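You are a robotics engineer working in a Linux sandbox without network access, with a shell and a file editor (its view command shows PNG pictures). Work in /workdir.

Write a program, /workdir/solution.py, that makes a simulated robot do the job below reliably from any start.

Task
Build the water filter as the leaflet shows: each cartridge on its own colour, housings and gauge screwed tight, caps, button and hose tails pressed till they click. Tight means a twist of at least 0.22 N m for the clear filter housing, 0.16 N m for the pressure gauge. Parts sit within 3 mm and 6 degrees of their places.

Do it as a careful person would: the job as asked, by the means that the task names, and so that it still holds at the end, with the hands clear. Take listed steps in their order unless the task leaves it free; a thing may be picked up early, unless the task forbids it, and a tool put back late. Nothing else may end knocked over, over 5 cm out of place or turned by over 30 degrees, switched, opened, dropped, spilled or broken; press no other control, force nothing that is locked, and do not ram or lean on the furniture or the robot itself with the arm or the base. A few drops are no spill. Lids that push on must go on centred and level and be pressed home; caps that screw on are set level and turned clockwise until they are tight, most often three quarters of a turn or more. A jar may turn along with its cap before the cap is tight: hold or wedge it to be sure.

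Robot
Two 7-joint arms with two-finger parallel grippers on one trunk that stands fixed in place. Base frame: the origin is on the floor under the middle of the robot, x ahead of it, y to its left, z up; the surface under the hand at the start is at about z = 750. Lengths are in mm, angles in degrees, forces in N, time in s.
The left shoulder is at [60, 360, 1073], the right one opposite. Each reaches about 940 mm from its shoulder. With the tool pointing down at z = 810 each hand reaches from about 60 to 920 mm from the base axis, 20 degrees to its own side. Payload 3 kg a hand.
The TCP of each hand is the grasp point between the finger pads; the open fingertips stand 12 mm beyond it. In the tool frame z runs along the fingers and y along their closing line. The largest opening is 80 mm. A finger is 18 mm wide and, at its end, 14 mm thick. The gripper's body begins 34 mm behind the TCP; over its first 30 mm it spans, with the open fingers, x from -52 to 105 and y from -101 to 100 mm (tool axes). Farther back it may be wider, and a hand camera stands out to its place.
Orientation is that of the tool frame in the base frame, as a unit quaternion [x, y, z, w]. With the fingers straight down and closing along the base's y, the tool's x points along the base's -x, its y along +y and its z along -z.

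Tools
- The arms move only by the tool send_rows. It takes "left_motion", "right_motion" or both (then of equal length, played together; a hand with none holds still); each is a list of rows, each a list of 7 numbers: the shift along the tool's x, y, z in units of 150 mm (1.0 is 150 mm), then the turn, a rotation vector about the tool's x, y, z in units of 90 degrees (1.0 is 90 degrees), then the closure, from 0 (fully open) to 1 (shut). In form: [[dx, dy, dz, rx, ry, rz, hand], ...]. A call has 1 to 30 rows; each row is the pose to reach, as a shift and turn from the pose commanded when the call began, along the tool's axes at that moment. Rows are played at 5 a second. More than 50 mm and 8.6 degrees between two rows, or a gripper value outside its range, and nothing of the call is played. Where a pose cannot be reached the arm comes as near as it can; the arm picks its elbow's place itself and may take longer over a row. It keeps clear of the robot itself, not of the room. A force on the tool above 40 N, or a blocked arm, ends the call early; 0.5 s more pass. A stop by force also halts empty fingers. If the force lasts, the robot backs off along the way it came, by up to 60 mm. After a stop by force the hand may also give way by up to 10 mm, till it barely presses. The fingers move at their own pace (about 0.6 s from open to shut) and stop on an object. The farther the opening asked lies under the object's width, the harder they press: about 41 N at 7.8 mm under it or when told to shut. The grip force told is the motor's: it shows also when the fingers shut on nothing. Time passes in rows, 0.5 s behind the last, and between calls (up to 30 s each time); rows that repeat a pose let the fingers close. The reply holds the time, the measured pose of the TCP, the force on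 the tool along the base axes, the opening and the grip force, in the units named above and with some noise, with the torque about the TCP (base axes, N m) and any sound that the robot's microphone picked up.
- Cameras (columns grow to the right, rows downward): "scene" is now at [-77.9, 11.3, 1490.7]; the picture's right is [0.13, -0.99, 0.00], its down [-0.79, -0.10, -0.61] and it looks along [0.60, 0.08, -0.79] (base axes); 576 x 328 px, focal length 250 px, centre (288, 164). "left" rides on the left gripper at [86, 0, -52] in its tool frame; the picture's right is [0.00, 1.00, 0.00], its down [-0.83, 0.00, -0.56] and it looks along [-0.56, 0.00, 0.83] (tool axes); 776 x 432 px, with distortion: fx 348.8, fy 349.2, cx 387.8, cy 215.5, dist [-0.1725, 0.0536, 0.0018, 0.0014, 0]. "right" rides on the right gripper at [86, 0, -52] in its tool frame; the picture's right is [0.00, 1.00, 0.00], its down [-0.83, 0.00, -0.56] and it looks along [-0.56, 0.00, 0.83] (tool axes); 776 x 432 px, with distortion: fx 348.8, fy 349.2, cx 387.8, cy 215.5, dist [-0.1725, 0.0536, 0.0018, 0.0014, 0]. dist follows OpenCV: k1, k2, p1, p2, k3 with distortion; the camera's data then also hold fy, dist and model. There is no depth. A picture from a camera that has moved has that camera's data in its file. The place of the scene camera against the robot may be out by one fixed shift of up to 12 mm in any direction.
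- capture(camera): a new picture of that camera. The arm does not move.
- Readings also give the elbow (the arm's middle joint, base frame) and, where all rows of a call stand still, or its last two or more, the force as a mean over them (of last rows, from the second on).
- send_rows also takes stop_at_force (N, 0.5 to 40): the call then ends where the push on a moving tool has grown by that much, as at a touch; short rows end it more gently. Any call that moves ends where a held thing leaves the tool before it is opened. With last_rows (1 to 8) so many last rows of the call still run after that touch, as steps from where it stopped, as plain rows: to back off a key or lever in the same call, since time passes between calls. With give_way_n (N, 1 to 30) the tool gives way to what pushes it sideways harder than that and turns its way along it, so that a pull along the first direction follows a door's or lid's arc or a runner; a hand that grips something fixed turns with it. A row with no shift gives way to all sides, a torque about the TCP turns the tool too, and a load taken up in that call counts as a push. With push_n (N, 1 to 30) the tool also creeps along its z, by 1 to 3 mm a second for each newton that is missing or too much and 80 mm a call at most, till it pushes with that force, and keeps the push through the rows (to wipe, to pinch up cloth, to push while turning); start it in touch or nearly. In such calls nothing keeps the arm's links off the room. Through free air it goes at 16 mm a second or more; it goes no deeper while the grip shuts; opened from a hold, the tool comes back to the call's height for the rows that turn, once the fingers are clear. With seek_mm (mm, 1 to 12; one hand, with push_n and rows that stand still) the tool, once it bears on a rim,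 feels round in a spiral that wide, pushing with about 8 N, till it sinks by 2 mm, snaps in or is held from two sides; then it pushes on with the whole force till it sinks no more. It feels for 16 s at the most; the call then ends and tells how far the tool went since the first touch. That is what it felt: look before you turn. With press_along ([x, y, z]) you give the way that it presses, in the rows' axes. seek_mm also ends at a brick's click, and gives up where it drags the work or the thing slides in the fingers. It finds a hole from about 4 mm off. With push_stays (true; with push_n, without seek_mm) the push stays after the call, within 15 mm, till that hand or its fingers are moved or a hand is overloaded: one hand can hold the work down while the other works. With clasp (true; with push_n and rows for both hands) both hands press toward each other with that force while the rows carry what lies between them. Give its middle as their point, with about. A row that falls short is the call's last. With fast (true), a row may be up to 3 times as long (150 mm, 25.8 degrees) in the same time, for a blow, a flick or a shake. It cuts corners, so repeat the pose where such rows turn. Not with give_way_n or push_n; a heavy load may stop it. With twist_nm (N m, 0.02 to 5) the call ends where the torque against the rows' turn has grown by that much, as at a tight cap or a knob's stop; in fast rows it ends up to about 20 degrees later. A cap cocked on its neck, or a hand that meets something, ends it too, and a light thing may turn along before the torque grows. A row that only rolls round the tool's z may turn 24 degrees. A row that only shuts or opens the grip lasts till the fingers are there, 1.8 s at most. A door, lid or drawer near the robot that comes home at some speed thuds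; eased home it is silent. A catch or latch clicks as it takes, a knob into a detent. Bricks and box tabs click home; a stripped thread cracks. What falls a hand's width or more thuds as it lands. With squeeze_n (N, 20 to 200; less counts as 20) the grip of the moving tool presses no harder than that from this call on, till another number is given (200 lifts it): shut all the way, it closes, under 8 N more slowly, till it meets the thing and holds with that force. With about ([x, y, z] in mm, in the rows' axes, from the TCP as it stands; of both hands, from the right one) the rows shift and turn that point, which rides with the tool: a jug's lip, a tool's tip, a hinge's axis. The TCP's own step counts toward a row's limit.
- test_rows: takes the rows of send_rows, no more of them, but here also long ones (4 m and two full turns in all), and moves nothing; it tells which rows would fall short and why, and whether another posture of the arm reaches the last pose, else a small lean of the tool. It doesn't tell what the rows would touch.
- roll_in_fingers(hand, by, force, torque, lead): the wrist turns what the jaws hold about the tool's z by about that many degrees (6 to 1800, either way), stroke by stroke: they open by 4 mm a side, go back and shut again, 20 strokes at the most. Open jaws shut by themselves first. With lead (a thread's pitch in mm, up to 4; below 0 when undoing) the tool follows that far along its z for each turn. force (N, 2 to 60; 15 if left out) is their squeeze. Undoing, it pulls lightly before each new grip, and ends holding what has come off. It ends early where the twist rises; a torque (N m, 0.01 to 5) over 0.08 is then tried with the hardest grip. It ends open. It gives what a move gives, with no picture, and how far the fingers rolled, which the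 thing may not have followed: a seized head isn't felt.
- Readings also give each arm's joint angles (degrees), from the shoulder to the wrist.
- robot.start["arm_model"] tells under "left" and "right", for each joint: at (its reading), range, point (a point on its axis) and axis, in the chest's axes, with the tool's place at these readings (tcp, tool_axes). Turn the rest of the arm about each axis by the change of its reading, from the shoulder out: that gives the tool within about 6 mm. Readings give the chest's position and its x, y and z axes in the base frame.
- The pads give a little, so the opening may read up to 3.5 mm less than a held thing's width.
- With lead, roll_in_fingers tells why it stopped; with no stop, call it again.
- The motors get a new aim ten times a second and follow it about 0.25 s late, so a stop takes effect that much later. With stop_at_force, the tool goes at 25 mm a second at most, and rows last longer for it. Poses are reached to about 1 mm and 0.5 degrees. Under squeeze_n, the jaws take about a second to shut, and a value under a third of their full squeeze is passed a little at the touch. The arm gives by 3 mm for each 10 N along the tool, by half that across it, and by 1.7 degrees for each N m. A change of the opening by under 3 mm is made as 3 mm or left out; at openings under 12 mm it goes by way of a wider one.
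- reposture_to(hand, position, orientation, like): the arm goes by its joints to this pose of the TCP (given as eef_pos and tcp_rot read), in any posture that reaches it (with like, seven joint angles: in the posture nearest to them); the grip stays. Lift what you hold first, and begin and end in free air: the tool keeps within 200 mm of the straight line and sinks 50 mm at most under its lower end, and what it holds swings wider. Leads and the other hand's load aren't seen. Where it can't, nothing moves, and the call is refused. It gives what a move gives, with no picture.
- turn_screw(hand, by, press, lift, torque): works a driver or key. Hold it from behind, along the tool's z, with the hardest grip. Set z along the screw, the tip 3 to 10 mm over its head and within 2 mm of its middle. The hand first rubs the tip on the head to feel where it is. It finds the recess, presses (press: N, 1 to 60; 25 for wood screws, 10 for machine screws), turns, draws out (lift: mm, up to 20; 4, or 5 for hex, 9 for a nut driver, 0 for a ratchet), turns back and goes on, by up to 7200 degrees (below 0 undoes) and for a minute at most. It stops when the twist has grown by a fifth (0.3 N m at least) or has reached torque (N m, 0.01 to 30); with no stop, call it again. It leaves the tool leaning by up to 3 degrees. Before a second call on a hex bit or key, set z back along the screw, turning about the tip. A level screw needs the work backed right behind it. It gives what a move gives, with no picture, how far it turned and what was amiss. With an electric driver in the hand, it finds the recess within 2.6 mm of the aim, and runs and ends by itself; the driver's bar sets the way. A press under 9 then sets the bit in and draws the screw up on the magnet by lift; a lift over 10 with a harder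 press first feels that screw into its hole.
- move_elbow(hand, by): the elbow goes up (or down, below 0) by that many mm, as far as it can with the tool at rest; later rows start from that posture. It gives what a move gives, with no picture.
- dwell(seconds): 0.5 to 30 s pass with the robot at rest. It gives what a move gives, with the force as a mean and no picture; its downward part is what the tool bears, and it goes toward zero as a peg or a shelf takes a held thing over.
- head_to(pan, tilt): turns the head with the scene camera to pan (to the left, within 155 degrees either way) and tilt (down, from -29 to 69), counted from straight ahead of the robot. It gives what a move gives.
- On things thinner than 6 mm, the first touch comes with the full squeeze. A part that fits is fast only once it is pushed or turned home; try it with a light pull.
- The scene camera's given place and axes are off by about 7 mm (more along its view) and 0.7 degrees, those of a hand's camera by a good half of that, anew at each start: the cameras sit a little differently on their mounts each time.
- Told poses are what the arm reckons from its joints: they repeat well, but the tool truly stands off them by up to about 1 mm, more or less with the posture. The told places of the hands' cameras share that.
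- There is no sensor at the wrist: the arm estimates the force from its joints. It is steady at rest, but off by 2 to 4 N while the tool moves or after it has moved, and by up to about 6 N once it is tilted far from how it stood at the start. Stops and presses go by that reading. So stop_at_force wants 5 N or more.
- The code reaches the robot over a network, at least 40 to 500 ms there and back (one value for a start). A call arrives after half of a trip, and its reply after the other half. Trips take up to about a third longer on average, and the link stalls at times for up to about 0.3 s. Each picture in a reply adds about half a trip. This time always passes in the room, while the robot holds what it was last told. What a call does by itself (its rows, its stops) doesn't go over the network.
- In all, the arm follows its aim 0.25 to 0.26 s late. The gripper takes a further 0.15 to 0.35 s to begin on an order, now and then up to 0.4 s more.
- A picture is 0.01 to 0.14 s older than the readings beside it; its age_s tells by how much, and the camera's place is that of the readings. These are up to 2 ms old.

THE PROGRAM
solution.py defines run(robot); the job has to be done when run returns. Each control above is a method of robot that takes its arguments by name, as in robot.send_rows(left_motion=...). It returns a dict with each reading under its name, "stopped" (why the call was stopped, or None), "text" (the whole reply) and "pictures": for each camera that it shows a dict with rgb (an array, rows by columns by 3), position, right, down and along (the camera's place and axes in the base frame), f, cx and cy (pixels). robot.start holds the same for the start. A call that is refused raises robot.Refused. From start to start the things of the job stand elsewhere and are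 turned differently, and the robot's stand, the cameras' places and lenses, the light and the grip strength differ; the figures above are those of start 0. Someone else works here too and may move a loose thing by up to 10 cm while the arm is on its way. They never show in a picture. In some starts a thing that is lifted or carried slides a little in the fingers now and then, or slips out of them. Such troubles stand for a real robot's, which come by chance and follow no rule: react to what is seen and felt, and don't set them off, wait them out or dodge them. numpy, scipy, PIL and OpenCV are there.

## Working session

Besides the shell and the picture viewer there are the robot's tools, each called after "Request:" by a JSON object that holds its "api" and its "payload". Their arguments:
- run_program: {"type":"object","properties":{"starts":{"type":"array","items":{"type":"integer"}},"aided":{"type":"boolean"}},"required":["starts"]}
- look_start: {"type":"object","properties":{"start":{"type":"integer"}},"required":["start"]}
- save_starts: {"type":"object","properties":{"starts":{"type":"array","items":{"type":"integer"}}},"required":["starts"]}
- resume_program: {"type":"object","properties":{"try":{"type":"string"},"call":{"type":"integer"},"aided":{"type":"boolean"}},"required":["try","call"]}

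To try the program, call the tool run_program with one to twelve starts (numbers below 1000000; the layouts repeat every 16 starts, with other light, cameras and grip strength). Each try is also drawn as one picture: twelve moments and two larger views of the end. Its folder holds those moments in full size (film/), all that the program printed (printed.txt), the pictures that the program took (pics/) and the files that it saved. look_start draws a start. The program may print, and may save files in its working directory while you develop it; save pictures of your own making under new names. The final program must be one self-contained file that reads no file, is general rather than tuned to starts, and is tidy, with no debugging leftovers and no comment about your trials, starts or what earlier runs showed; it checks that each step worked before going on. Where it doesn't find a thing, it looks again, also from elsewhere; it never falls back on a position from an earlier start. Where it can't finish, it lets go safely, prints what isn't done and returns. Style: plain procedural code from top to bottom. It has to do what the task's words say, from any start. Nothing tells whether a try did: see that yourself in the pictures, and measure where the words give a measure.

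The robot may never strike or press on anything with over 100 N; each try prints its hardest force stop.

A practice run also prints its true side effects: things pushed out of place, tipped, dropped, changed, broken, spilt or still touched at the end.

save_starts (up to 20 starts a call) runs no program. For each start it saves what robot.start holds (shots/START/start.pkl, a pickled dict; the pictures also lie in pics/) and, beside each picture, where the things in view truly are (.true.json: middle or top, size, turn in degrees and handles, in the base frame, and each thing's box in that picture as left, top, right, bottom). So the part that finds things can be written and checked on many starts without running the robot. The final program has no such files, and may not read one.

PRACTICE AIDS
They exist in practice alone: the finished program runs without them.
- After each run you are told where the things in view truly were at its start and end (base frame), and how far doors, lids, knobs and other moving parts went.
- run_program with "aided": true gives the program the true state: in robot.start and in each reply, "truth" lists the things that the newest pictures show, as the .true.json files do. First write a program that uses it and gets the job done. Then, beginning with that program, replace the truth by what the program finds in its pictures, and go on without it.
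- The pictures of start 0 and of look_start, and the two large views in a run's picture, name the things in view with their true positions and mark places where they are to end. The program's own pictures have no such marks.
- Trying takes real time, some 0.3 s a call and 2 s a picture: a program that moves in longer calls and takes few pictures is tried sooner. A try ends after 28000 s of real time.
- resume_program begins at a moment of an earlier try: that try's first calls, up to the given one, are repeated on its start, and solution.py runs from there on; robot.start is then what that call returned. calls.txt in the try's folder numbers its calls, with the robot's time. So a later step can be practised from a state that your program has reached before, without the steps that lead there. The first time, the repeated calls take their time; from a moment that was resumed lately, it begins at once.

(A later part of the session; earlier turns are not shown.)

```bash
cd /workdir; ls; wc -l src/*
```

```text
__pycache__
dev0.py
e1.py
e2.py
e2h.py
e3.py
e4.py
e5.py
e6.py
final.sh
ld.py
lg.sh
lint.py
mk.sh
mont.py
ov.py
p1.py
p2.py
p3.py
p4.py
pics
pm.py
pm2.py
rep.sh
runs
shots
sol.py
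solution.py
src
src_018
src_020
src_021
src_024
src_026
st.py
start0
sub.py
t1.py
t10.py
t11.py
t12.py
t13.py
t14.py
t15.py
t16.py
t17.py
t18.py
t19.py
t2.py
t20.py
t21.py
t22.py
t23.py
t24.py
t25.py
t26.py
t27.py
t28.py
t3.py
t30.py
t31.py
t32.py
t33.py
t34.py
t35.py
t36.py
t37.py
t38.py
t39.py
t4.py
t40.py
t41.py
t42.py
t43.py
t44.py
t45.py
t46.py
t47.py
t5.py
t6.py
t7.py
t8.py
t9.py
v
   67 src/a_head.py
   58 src/b_kin.py
  131 src/c_move.py
  160 src/d_cam.py
   62 src/dev.py
  146 src/e_model.py
  149 src/f_fit.py
  164 src/g_find.py
  154 src/h_clear.py
  207 src/i_look.py
  247 src/j_take.py
  271 src/k_mount.py
  108 src/l_run.py
 1924 total
```

```bash
cd /workdir; cat src/a_head.py src/e_model.py src/f_fit.py src/g_find.py
```

```text
import cv2
import numpy as np
from scipy.spatial import cKDTree
from scipy.spatial.transform import Rotation

HANDS = ("left", "right")
OTHER = {"left": "right", "right": "left"}
SIDE = {"left": 1.0, "right": -1.0}
UP = np.array([0.0, 0.0, 1.0])
DOWN = np.diag([-1.0, 1.0, -1.0])           # fingers down, camera towards the robot

S = {}                                      # the robot, its last readings and all that is known of the bench


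class Trouble(Exception):
    """A step did not go as planned."""


# ---------------------------------------------------------------- geometry

def unit(v):
    v = np.asarray(v, float)
    return v / np.maximum(np.linalg.norm(v, axis=-1, keepdims=True), 1e-9)


def turn(axis, degrees):
    return Rotation.from_rotvec(unit(axis) * np.radians(degrees)).as_matrix()


def rotvec(matrix):
    return Rotation.from_matrix(matrix).as_rotvec(degrees=True)


def from_rotvec(degrees):
    return Rotation.from_rotvec(np.array(degrees, float), degrees=True).as_matrix()


def angle_of(matrix):
    return np.linalg.norm(rotvec(matrix), axis=-1)


def angle_between(a, b):
    return float(np.degrees(np.arccos(np.clip(unit(a) @ unit(b), -1, 1))))


def heading(degrees):
    a = np.radians(degrees)
    return np.stack([np.cos(a), np.sin(a), np.zeros_like(a)], -1)


def frame(z, x):
    """The axes with this z, and with x as near to the given one as can be."""
    z = unit(z)
    y = unit(np.cross(z, x))
    return np.stack([np.cross(y, z), y, z], -1)


def tool_down(yaw, lean=0.0):
    """The tool pointing down, turned by yaw; lean tips the camera's view towards straight down."""
    return turn(UP, yaw) @ turn([0, 1, 0], lean) @ DOWN


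def swing(a, b):
    """The shortest turn that takes direction a to direction b."""
    axis = np.cross(a, b)
    return turn(axis, angle_between(a, b)) if np.linalg.norm(axis) > 1e-7 else np.eye(3)



# ---------------------------------------------------------------- the things' shapes

TABLE_Z, MAT_Z, PUCK_Z = 750.0, 757.0, 769.3
# Round parts, from the socket up, as tubes: colour, inner radius, outer radius, from, to.
# Seen from afar, the gauge's bright rim is one with its dial.
SHAPES = {
    "button": [("yellow", 0, 9.65, 0.4, 16.5), ("hole", 0, 3.8, 0, 0.4)],
    "tail": [("brass", 0, 8.55, 0.2, 16.2), ("brass", 0, 4.8, 16.2, 31.4), ("brass", 0, 4.3, 31.4, 35.8),
             ("hole", 0, 4.0, 0, 0.2), ("hole", 0, 2.4, 35.8, 36)],
    "gauge": [("steel", 0, 18.55, 12.3, 27.2), ("steel", 0, 16.6, 27.2, 28.8), ("white", 0, 16.4, 28.8, 29), ("brass", 0, 10.5, 0, 12.3)],
    "far gauge": [("steel", 0, 18.55, 12.3, 27.3), ("white", 0, 18, 27.3, 27.5), ("brass", 0, 10.5, 0, 12.3)],
    "ring": [("red", 23.1, 27.45, 0.7, 4.4)],
    "cap": [("green", 0, 12.55, 0.2, 13.3), ("hole", 0, 5, 0, 0.2)],
    "housing": [("pale", 0, 18.3, 135.7, 151.7), ("pale", 23, 27.9, 0.7, 13.4), ("clear", 0, 27, 13.4, 135.7)],
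    "pin": [("wood", 0, 4.3, 0, 8)],
}
COLOURS = ("white", "black", "orange")
for colour in COLOURS:
    collar, socket = ("white", "steel") if colour == "white" else ("steel", "hole")
    SHAPES[colour] = [(colour, 0, 16, 7, 92), (colour, 0, 16.45, 92, 98.8), ("steel", 0, 5, 98.8, 105.8),
                      (collar, 0, 16.1, 0.4, 7), (socket, 0, 5.8, 0, 0.4)]
# The base in its own axes: half length, half width, corner radius and height of the slab, and what stands on it.
HALF_X, HALF_Y, CORNER, SLAB = 134.4, 65.3, 20.0, 30.0
BOSSES = {"white": (-85.0, 21.0), "black": (0.0, 21.0), "orange": (85.0, 21.0)}
PEGS = {"in": (-107.0, -43.0), "gauge": (-42.5, -43.0), "button": (42.5, -43.0), "out": (107.0, -43.0)}
BOSS_TOP, SPIGOT_TOP, PEG_TOP = 46.0, 66.0, 40.0


def new_thing(kind, p, rot):
    """A thing: p is the middle of its foot or socket, and the last column of rot is its axis."""
    return dict(kind=kind, p=np.array(p, float), rot=np.array(rot, float), on=None)


def things_of(kind):
    return [thing for thing in S["things"] if thing["kind"] == kind]


def held(hand):
    return next((thing for thing in S["things"] if thing["on"] == hand), None)


def forget(thing):
    S["things"] = [other for other in S["things"] if other is not thing]
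    S["lost"].add(thing["kind"])


def carrier_pose(carrier):
    return tool_pose(carrier) if carrier in HANDS else (S["base"]["p"], S["base"]["rot"])


def attach(thing, carrier):
    """From now on the thing goes along with a hand or with the base."""
    p, rot = carrier_pose(carrier)
    thing.update(on=carrier, local=(rot.T @ (thing["p"] - p), rot.T @ thing["rot"]))


def follow():
    """Bring the places of held and mounted things up to date."""
    for thing in S["things"]:
        if thing["on"]:
            p, rot = carrier_pose(thing["on"])
            thing["p"], thing["rot"] = p + rot @ thing["local"][0], rot @ thing["local"][1]


def tilt_of(thing):
    return angle_between(thing["rot"][:, 2], UP)


def bearing_of(thing):
    return float(np.degrees(np.arctan2(thing["rot"][1, 2], thing["rot"][0, 2])))


def height_of(kind):
    return max(tube[-1] for tube in own_tubes(kind))


def radius_of(kind):
    return max(tube[4] for tube in own_tubes(kind))


def middle(thing):
    return thing["p"] + thing["rot"][:, 2] * height_of(thing["kind"]) / 2


def own_tubes(kind):
    """Colour, x, y, inner radius, outer radius, from, to."""
    if kind != "base":
        return [(c, 0, 0, *sizes) for c, *sizes in SHAPES[kind]]
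    tubes = [("blue", x * (HALF_X - CORNER), y * (HALF_Y - CORNER), 0, CORNER, 2.2, SLAB - 1) for x in (-1, 1) for y in (-1, 1)]
    for colour, (x, y) in BOSSES.items():
        tubes += [("white", x, y, 0, 21.7, SLAB + 1, BOSS_TOP - 0.6), (colour, x, y, 0, 18.3, BOSS_TOP - 0.6, BOSS_TOP),
                  (colour, x, y, 0, 5.7, BOSS_TOP, SPIGOT_TOP - 0.6)]
    return tubes + [({"gauge": "brass", "button": "white"}.get(name, "steel"), x, y, 0, 3.3, SLAB, PEG_TOP - 0.6)
                    for name, (x, y) in PEGS.items()]


def lowest(thing):
    axis = thing["rot"][:, 2]
    return thing["p"][2] + min(min(z0 * axis[2], z1 * axis[2]) - outer * np.hypot(*axis[:2])
                               for _, _, _, _, outer, z0, z1 in own_tubes(thing["kind"]))


def finger_boxes(gap):
    """Lower and upper corners in the tool's axes."""
    half = gap / 2
    boxes = [((-9, half, -6), (9, half + 14.5, 12)), ((-10, half + 8, -14), (10, half + 21, -5)),
             ((-11, half + 11, -34), (11, half + 27, -14))]
    return boxes + [((a[0], -b[1], a[2]), (b[0], -a[1], b[2])) for a, b in boxes]


def solids(things, clear_too=False):
    """The tubes (colour, foot, axis, radii, length) and boxes (colour, place, axes, corners) of these things."""
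    tubes, boxes = [], []
    for thing in things:
        p, rot = thing["p"], thing["rot"]
        tubes += [(c, p + rot @ (x, y, z0), rot[:, 2], inner, outer, z1 - z0)
                  for c, x, y, inner, outer, z0, z1 in own_tubes(thing["kind"]) if clear_too or c != "clear"]
        if thing["kind"] == "base":
            boxes += [("blue", p, rot, (-x, -y, 2.2), (x, y, SLAB - 1)) for x, y in ((HALF_X, HALF_Y - CORNER), (HALF_X - CORNER, HALF_Y))]
    return tubes, boxes


def cast(eye, targets, tubes, boxes):
    """For rays from the eye through the targets: the number of the first solid met (-1: none) and how far it is."""
    d, far = unit(targets - eye), [np.full((len(targets), 1), 1e6)]
    with np.errstate(invalid="ignore", divide="ignore"):
        if tubes:
            foot, axis, inner, outer, length = (np.array(column) for column in list(zip(*tubes))[1:])
            o = eye - foot
            oz, dz = (o * axis).sum(1), d @ axis.T
            a, b, c = 1 - dz * dz + 1e-14, d @ o.T - oz * dz, (o * o).sum(1) - oz * oz
            root, hole = np.sqrt(b * b - a * (c - outer ** 2)), np.sqrt(b * b - a * (c - inner ** 2))
            enter = np.maximum((-b - root) / a, np.minimum(-oz / dz, (length - oz) / dz))
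            leave = np.minimum((-b + root) / a, np.maximum(-oz / dz, (length - oz) / dz))
            enter = np.where((enter > (-b - hole) / a) & (enter < (-b + hole) / a), (-b + hole) / a, enter)
            far.append(np.where((enter < leave) & (enter > 0), enter, np.inf))
        if boxes:
            p, rot, low, high = (np.array(column, float) for column in list(zip(*boxes))[1:])
            o, e = np.einsum("bi,bij->jb", eye - p, rot)[:, None], d @ rot.transpose(2, 1, 0)
            one, two = (low.T[:, None] - o) / e, (high.T[:, None] - o) / e
            enter, leave = np.minimum(one, two).max(0), np.maximum(one, two).min(0)
            far.append(np.where((enter < leave) & (enter > 0), enter, np.inf))
    far = np.hstack(far)
    return far.argmin(1) - 1, far.min(1)


# ---------------------------------------------------------------- fitting shapes to pictures

# Bounds of log(red / green), log(green / blue) and log(brightness), with the mat as the measure of the light.
TINTS = {
    "blue": (-1.3, -0.2, -1.1, -0.28, -1.5, 1.2), "green": (-1.5, -0.25, 0.2, 1.5, -1.5, 1.2),
    "red": (0.7, 2.0, -0.2, 0.45, -1.5, 1.2), "orange": (0.38, 0.9, 0.45, 1.8, -1.2, 1.2),
    "yellow": (0.0, 0.37, 0.58, 2.6, -1.0, 1.2), "brass": (0.0, 0.47, 0.58, 2.4, -1.3, 1.2),
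    "white": (-0.06, 0.18, -0.12, 0.22, -0.05, 1.5), "black": (-0.1, 0.25, -0.2, 0.25, -3.0, -0.55),
    "steel": (-0.15, 0.2, -0.15, 0.3, -0.7, 1.2), "mat": (-0.22, 0.0, -0.2, 0.08, -0.9, 0.45),
    "clear": (-0.32, -0.15, -0.22, 0.0, -0.6, 0.5), "olive": (-0.14, 0.03, 0.03, 0.2, -0.5, 0.5),
    "pale": (-0.13, 0.18, -0.13, 0.22, 0.05, 1.5), "wood": (0.1, 0.6, 0.15, 0.7, -1.0, 1.0), "hole": (-2, 2, -2, 3, -3.0, -0.6),
}
SOFTNESS = np.array([0.1, 0.12, 0.3])


def tints_at(view, px):
    rgb = sample(view["smooth"], px) * S["gain"].get(view["hand"], 1.0) + 6
    return np.log(np.stack([rgb[..., 0] / rgb[..., 1], rgb[..., 1] / rgb[..., 2], rgb.mean(-1) / 96], -1))


def likeness(tints, bounds):
    bounds = np.asarray(bounds)
    return np.clip((np.minimum(tints - bounds[..., ::2], bounds[..., 1::2] - tints) / SOFTNESS).min(-1) + 0.5, 0, 1)


def balance(views, spot):
    """Set each camera's gains so that the mat round this spot gets its usual colour."""
    points = spot + np.stack(np.meshgrid(np.arange(-120, 60, 6), np.arange(-300, 330, 6), 0), -1).reshape(-1, 3)
    for hand in {view["hand"] for view in views}:
        rgb = np.concatenate([sample(view["smooth"], project(view, points))[in_picture(view, project(view, points))]
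                              for view in views if view["hand"] == hand]) + 1
        grey = np.abs(np.log(rgb[:, 0] / rgb[:, 2]) + 0.2) < 0.35
        S["gain"][hand] = np.array([80, 90, 100]) / np.median(rgb[grey] if grey.any() else rgb, 0)


def screens(view, things):
    """The solids that may hide something from this camera: the things and its own fingers."""
    tubes, boxes = solids(things)
    return tubes, boxes + [("finger", view["tcp"], view["tool_axes"], np.subtract(low, 1.0), np.add(high, 1.0))
                           for low, high in finger_boxes(view["gap"])]


def edge_points(eye, tubes, boxes):
    """Points on the rims and sides of solids, with the edge's direction and the solid's number."""
    points, along, owner = [], [], []
    for n, (_, foot, axis, inner, outer, length) in enumerate(tubes):
        toward, side, _ = frame(axis, eye - foot + 1e-3).T
        for radius in (inner, outer)[inner == 0:]:
            angle = np.linspace(0, 2 * np.pi, int(10 + radius), endpoint=False)[:, None] + 0.1
            for z in (0, length)[length < 1:]:
                points.append(foot + axis * z + radius * (toward * np.cos(angle) + side * np.sin(angle)))
                along.append(side * np.cos(angle) - toward * np.sin(angle))
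        steps, lean = np.arange(2, length - 1, 2.5 + length / 25)[:, None], min(outer / abs((eye - foot) @ toward), 1)
        for sign in (-1, 1):
            points.append(foot + axis * steps + outer * (toward * lean + side * sign * np.sqrt(1 - lean ** 2)))
            along.append(axis + 0 * steps)
        owner += [n] * (sum(map(len, points)) - len(owner))
    for n, (_, p, rot, low, high) in enumerate(boxes):
        k = int(high[0] == HALF_X)
        steps = np.arange(low[k] + 4, high[k], 9.0)[:, None]
        for across in (low[1 - k], high[1 - k]):
            for z in (low[2], high[2]):
                points.append(p + rot[:, k] * steps + rot[:, 1 - k] * across + rot[:, 2] * z)
                along.append(rot[:, k] + 0 * steps)
        owner += [n - len(boxes)] * (sum(map(len, points)) - len(owner))
    return np.concatenate(points), np.concatenate(along), np.array(owner)


def outline(view, thing, hiding):
    """The thing's edges that this camera sees: points, outward normals, colours, and which of them are mere shading."""
    blurred = thing["kind"] == "gauge" and np.linalg.norm(thing["p"] - view["eye"]) > 260
    tubes, boxes = solids([dict(thing, kind="far gauge") if blurred else thing])
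    points, along, owner = edge_points(view["eye"], tubes, boxes)
    keep = in_picture(view, project(view, points), 6)
    points, along, owner = points[keep], along[keep], owner[keep]
    tubes, boxes = tubes + hiding[0], hiding[1] + boxes
    owner = owner % (len(tubes) + len(boxes))
    colours = np.array([solid[0] for solid in tubes + boxes] + ["none"])
    far, normal = np.linalg.norm(points - view["eye"], axis=1), unit(np.cross(along, points - view["eye"]))
    aside = normal * (far / view["focal"][0])[:, None]
    met, depth = cast(view["eye"], np.concatenate([points + k * aside for k in (-0.4, 0.4, -2.5, 2.5)]), tubes, boxes)
    met, depth = met.reshape(4, -1), depth.reshape(4, -1)
    flip = met[0] != owner
    met, normal = np.where(flip, met[[1, 0, 3, 2]], met), np.where(flip[:, None], -normal, normal)
    seen, hidden = colours[met], far - np.where(flip, depth[[1, 0]], depth[:2])
    crease = (met == owner).all(0) & (hidden < 1.5).all(0) & (thing["kind"] not in ("base", "ring"))
    keep = (met[0] == owner) & (seen[0] != seen[1]) & (hidden[1] < 3) & (seen[2] == seen[0]) & (seen[3] != "finger") | crease
    return points[keep], normal[keep], seen[0][keep], (crease | (seen[0] == "steel"))[keep]


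def measure(view, points, normal, colours, shading, reach):
    """For each edge point: how far out (mm) the picture has the edge, px per mm there, and how well it shows (0 to 1)."""
    px = project(view, points)
    out = project(view, points + normal) - px
    scale, steps = np.linalg.norm(out, axis=1), np.arange(-reach - 2, reach + 2.1, 0.5)
    line_px = px[:, None] + (out / scale[:, None])[:, None] * steps[:, None]
    like = likeness(tints_at(view, line_px), np.array([TINTS[c] for c in colours])[:, None])
    rgb = sample(view["smooth"], line_px)
    slope = np.linalg.norm(rgb[:, 5:-3] - rgb[:, 3:-5], axis=-1)
    contrast = np.linalg.norm(rgb[:, 6:-2] - rgb[:, 2:-6], axis=-1) / (np.linalg.norm(rgb[:, 4:-4], axis=-1) + 20)
    beyond = np.where(shading[:, None], np.where(colours[:, None] == "steel", 0.7, like[:, 8:]), 1.15 - like[:, 8:])
    worth = np.minimum(contrast, 0.25) * 4 * (0.15 + like[:, :-8]) * beyond / 1.32
    steps, rows = steps[4:-4], np.arange(len(px))
    best = (worth * np.exp(-0.5 * (steps / reach) ** 2) * (slope + 1) ** 0.3).argmax(1)
    best = np.where(np.abs(steps - steps[best, None]) < 1.1, slope, 0).argmax(1)
    return peak_centre(slope, steps, best) / scale, scale, worth[rows, best]


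def others(thing, view):
    """The solids in front of which or behind which the thing may lie in this view."""
    span = lambda one: np.degrees((height_of(one["kind"]) / 2 + (125 if one["kind"] == "base" else 30))
                                  / np.linalg.norm(middle(one) - view["eye"]))
    return screens(view, [other for other in S["things"] if other is not thing and span(other) + span(thing)
                          > angle_between(middle(other) - view["eye"], middle(thing) - view["eye"])])


def displace(thing, pivot, shift, rot):
    thing["p"], thing["rot"] = pivot + shift + rot @ (thing["p"] - pivot), rot @ thing["rot"]


def fit(thing, views, spread, axes=np.eye(3), reaches=(8, 5, 3, 2, 2)):
    """Move the thing so that its edges lie on the pictures' edges. The spread (mm and degrees, in these axes) tells
    how far it may be from where it is thought to be. Notes the share of its outline that was found, and the evidence."""
    hiding, whole = [others(thing, view) for view in views], np.zeros(6)
    both = np.kron(np.eye(2), axes)
    prior = both @ np.diag(np.array(spread, float) ** -2) @ both.T
    thing.update(score=0.0, evidence=0.0)
    for reach in reaches:
        pivot, rows = middle(thing), [np.zeros((0, 9))]
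        for view, screen in zip(views, hiding):
            points, normal, colours, shading = outline(view, thing, screen)
            if len(points):
                out, scale, worth = measure(view, points, normal, colours, shading, reach)
                jac = np.hstack([normal, np.radians(np.cross(points - pivot, normal))])
                rows.append(np.column_stack([jac * scale[:, None], out * scale, worth, shading]))
        rows, step = np.concatenate(rows), np.zeros(6)
        jac, miss, worth, clear = rows[:, :6], rows[:, 6], rows[:, 7], rows[:, 8] == 0
        if clear.sum() < 6:
            return thing
        for width in (1.0, 0.6, 0.4, 0.3):
            weight = worth / (1 + ((miss - jac @ step) / (width * reach)) ** 2) ** 2
            step = np.linalg.solve(jac.T @ (jac * weight[:, None]) + prior, jac.T @ (weight * miss) - prior @ whole)
        displace(thing, pivot, step[:3], from_rotvec(step[3:]))
        whole += step
    found = worth * np.exp(-0.5 * (miss - jac @ step) ** 2)
    thing.update(score=float(found[clear].sum() / (clear.sum() + 4)), evidence=float((found - np.where(clear, 0.3, 0.12)).sum()))
    return thing


# ---------------------------------------------------------------- finding things

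CELL = 3.0
LEVELS = np.array([761.0, 771.0, 783.0, 840.0, 897.0])
# The ways a thing can rest: the tilt of its axis and the number of headings to try.
RESTS = {"base": [(0, 72)], "ring": [(0, 1)], "pin": [(0, 1)], "cap": [(0, 1), (90, 6)], "button": [(0, 1), (90, 6)],
         "tail": [(100, 18), (0, 1)], "gauge": [(0, 1), (57, 12), (90, 12), (180, 1)], "housing": [(90, 60), (0, 1)],
         **{colour: [(0, 1), (90, 36)] for colour in COLOURS}}


def cells(low, high):
    """A grid over the bench between two corners."""
    return np.stack(np.meshgrid(np.arange(low[0], high[0], CELL), np.arange(low[1], high[1], CELL), indexing="ij"), -1)


def at_level(xy, z):
    return np.concatenate([xy, np.full(np.shape(xy)[:-1] + (1,), z)], -1)


def covered(view, level):
    """Where the picture shows the fingers or a known thing, the base's slab aside if it is under this level."""
    mask = np.zeros(view["rgb"].shape[:2], np.uint8)
    tubes, boxes = ([solid for solid in some if solid[0] != "blue" or level < MAT_Z + SLAB] for some in screens(view, S["things"]))
    shapes = [p + np.stack(np.meshgrid(*np.linspace(low, high, 5).T), -1).reshape(-1, 3) @ rot.T
              for _, p, rot, low, high in boxes]
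    for _, foot, axis, _, outer, length in tubes:
        rim = foot + outer * heading(np.arange(0, 360, 30)) @ frame(axis, [0.6, 0.7, 0.1]).T
        shapes.append(np.concatenate([rim, rim + axis * length]))
    for points in shapes:
        px = project(view, points)
        if in_picture(view, px, -60).any():
            cv2.fillConvexPoly(mask, cv2.convexHull(px[in_picture(view, px, -200)].astype(np.int32)), 1)
    return mask


def votes(views, xy, colour, level):
    """For each cell, how well the pictures agree that this colour is there at this height."""
    total, count = np.zeros((2,) + xy.shape[:2], np.float32)
    for view in views:
        px = project(view, at_level(xy, level))
        seen = in_picture(view, px) & (sample(covered(view, level), px) == 0)
        tints = tints_at(view, px[seen])
        total[seen] += likeness(tints, TINTS[colour]) + (likeness(tints, TINTS["olive"]) if colour == "clear" else 0)
        count[seen] += 1
    return total / np.maximum(count, min(len(views), 2))


def resting(kind, xy, tilt, bearing, floor=MAT_Z):
    thing = new_thing(kind, np.zeros(3), turn(UP, bearing) @ turn([0, 1, 0], tilt))
    thing["p"] += np.r_[xy - middle(thing)[:2], floor + 7 * (kind == "ring") - lowest(thing)]
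    return thing


def stencils(thing):
    """The thing's colours as seen from above, each with its level, as kernels: above 0 inside, below 0 round about."""
    lying_housing = thing["kind"] == "housing" and thing["rot"][2, 2] < 0.5
    tubes, boxes = solids([thing], lying_housing)
    half = int((165 if boxes else height_of(thing["kind"]) / 2 + 40) / CELL) * CELL
    grid = cells((-half, -half), (half + 1, half + 1))
    met, far = cast(np.array([0.1, 0.1, 2e4]), at_level(grid, MAT_Z).reshape(-1, 3), tubes, boxes)
    met, top = met.reshape(len(grid), -1), 2e4 - far.reshape(len(grid), -1)
    colours = np.array([solid[0] for solid in tubes + boxes] + ["none"])[met]
    for colour in set(colours.ravel()) - {"none", "steel", "hole"}:
        inside = (colours == colour).astype(np.uint8)
        grown = [cv2.dilate(inside, cv2.getStructuringElement(cv2.MORPH_ELLIPSE, (k, k))) for k in (3, 9)]
        band, z = grown[1] - grown[0], np.median(top[inside > 0]) - (22 if lying_housing else 7)
        if inside.sum() > 4:
            yield colour, LEVELS[np.abs(LEVELS - z).argmin()], inside / inside.sum() - band / band.sum()


def guesses(views, xy, kind, floor):
    """Spot by spot, the likeliest first: the poses from which to fit a thing of this kind."""
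    maps, poses, scores = {}, [], []
    for tilt, number in RESTS[kind]:
        kernels = list(stencils(resting(kind, np.zeros(2), tilt, 0)))
        maps.update({(colour, level): votes(views, xy, colour, level + floor - MAT_Z)
                     for colour, level, _ in kernels if (colour, level) not in maps})
        for bearing in np.arange(number) * 360 / number:
            size = len(kernels[0][2])
            spin = cv2.getRotationMatrix2D((size // 2, size // 2), bearing, 1)
            shares = [cv2.filter2D(maps[colour, level], -1, cv2.warpAffine(kernel, spin, (size, size)))
                      for colour, level, kernel in kernels]
            scores.append((np.mean(shares, 0) + np.min(shares, 0)) / 2)
            poses.append((tilt, bearing))
    scores = np.array(scores)
    best = scores.max(0)
    for _, p, rot, low, high in S["leaflet"]:
        local = (at_level(xy, MAT_Z) - p) @ rot
        best[(local[..., 2] < high[2] + 15) & (local[..., 1] > low[1] + 20) & (local[..., 1] < high[1] - 20)] = -1
    while best.max() > 0.06:
        apart = np.linalg.norm(xy - xy.reshape(-1, 2)[best.argmax()], axis=-1)
        local, spots, starts = scores[:, apart < 10], xy[apart < 10], []
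        for tilt, number in RESTS[kind]:
            own = [k for k, pose in enumerate(poses) if pose[0] == tilt]
            first, ways = int(local[own].max(1).argmax()), 2 if number > 12 else 6
            starts += [resting(kind, spots[local[k].argmax()], *poses[k], floor)
                       for k in {own[(first + number * i // ways) % number] for i in range(ways)} if local[k].max() > 0.4 * local.max()]
        yield starts
        best[apart < 18] = -1


def best_views(thing, views):
    """The nearest pictures that have the thing in them."""
    seen = [view for view in views if in_picture(view, project(view, middle(thing)), 12)
            and np.linalg.norm(view["eye"] - middle(thing)) < 650]
    return sorted(seen, key=lambda view: np.linalg.norm(view["eye"] - middle(thing)))[:4]


def inside(thing, point):
    local = (point - middle(thing)) @ thing["rot"]
    if thing["kind"] == "base":
        return abs(local[0]) < HALF_X and abs(local[1]) < HALF_Y and local[2] < 0
    return np.hypot(*local[:2]) < radius_of(thing["kind"]) and abs(local[2]) < height_of(thing["kind"]) / 2 + 2


def over_base(point):
    return (np.abs((point - S["base"]["p"]) @ S["base"]["rot"])[:2] < (HALF_X + 10, HALF_Y + 10)).all()


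def plausible(thing, floor):
    """Whether a thing could rest like this: not in the air, not in the bench, and not inside another."""
    if floor > MAT_Z:
        if not (over_base(middle(thing)) and TABLE_Z < lowest(thing) < floor + 20):
            return False
    elif not TABLE_Z - 5 < lowest(thing) < MAT_Z + (16 if thing["kind"] == "ring" else 6):
        return False
    return not any(inside(other, middle(thing)) or inside(thing, middle(other)) for other in S["things"] if other["kind"] != "pin")


def find(views, xy, kind, wanted, floor=MAT_Z):
    """Note up to so many more things of this kind that these pictures show over this grid, the clearest first."""
    spread, tried, taken = (10, 10, 3, 1, 1, 5) if kind == "base" else (8, 8, 5, 15, 15, 15), [], []
    fitted = lambda starts: [fit(thing, best_views(thing, views), spread, reaches=(9, 7, 5, 3, 2))
                             for thing in starts if len(best_views(thing, views)) > 1]
    for _, starts in zip(range(3 * wanted + 5), guesses(views, xy, kind, floor) if wanted > 0 else ()):
        tried += fitted(starts)
    near_misses = sorted((thing for thing in tried if 0.12 < thing["score"] < 0.42), key=lambda thing: -thing["score"])
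    for thing in near_misses[:wanted + 1]:
        tried += fitted([new_thing(kind, thing["p"] + 10 * way, thing["rot"]) for way in heading(bearing_of(thing) + np.arange(0, 360, 90))])
    S["tried"] = tried  #DEV
    for thing in sorted(tried, key=lambda thing: -thing["evidence"]):
        if len(taken) < wanted and thing["evidence"] > 3 and thing["score"] > (0.33 if thing["evidence"] < 12 else 0.29) and plausible(thing, floor):
            taken.append(thing)
            S["things"].append(thing)
    return taken


def find_leaflet(points):
    """The leaflet on its stand, as the leaning plane on which most of the raised features lie."""
    points, best, dice = points[points[:, 2] > 815], [], np.random.default_rng(0)
    for _ in range(300 * (len(points) > 30)):
        a, b, c = dice.choice(points, 3)
        normal = unit(np.cross(b - a, c - a))
        on = points[np.abs((points - a) @ normal) < 4]
        best = on if len(on) > len(best) and 0.3 < abs(normal[2]) < 0.7 else best
    if len(best) > 25:
        centre = best.mean(0)
        normal = np.linalg.svd(best - centre, full_matrices=False)[2][2]
        axes = frame(normal * np.sign(normal[2]), UP)
        left, right = np.percentile((best - centre) @ axes[:, 1], [2, 98])
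        foot, across = (TABLE_Z - centre[2]) / axes[2, 0], (left + right) / 2
        S["leaflet"] = [("leaflet", centre, axes, [foot, across - 250, -5], [foot + 310, across + 250, 8])]
```

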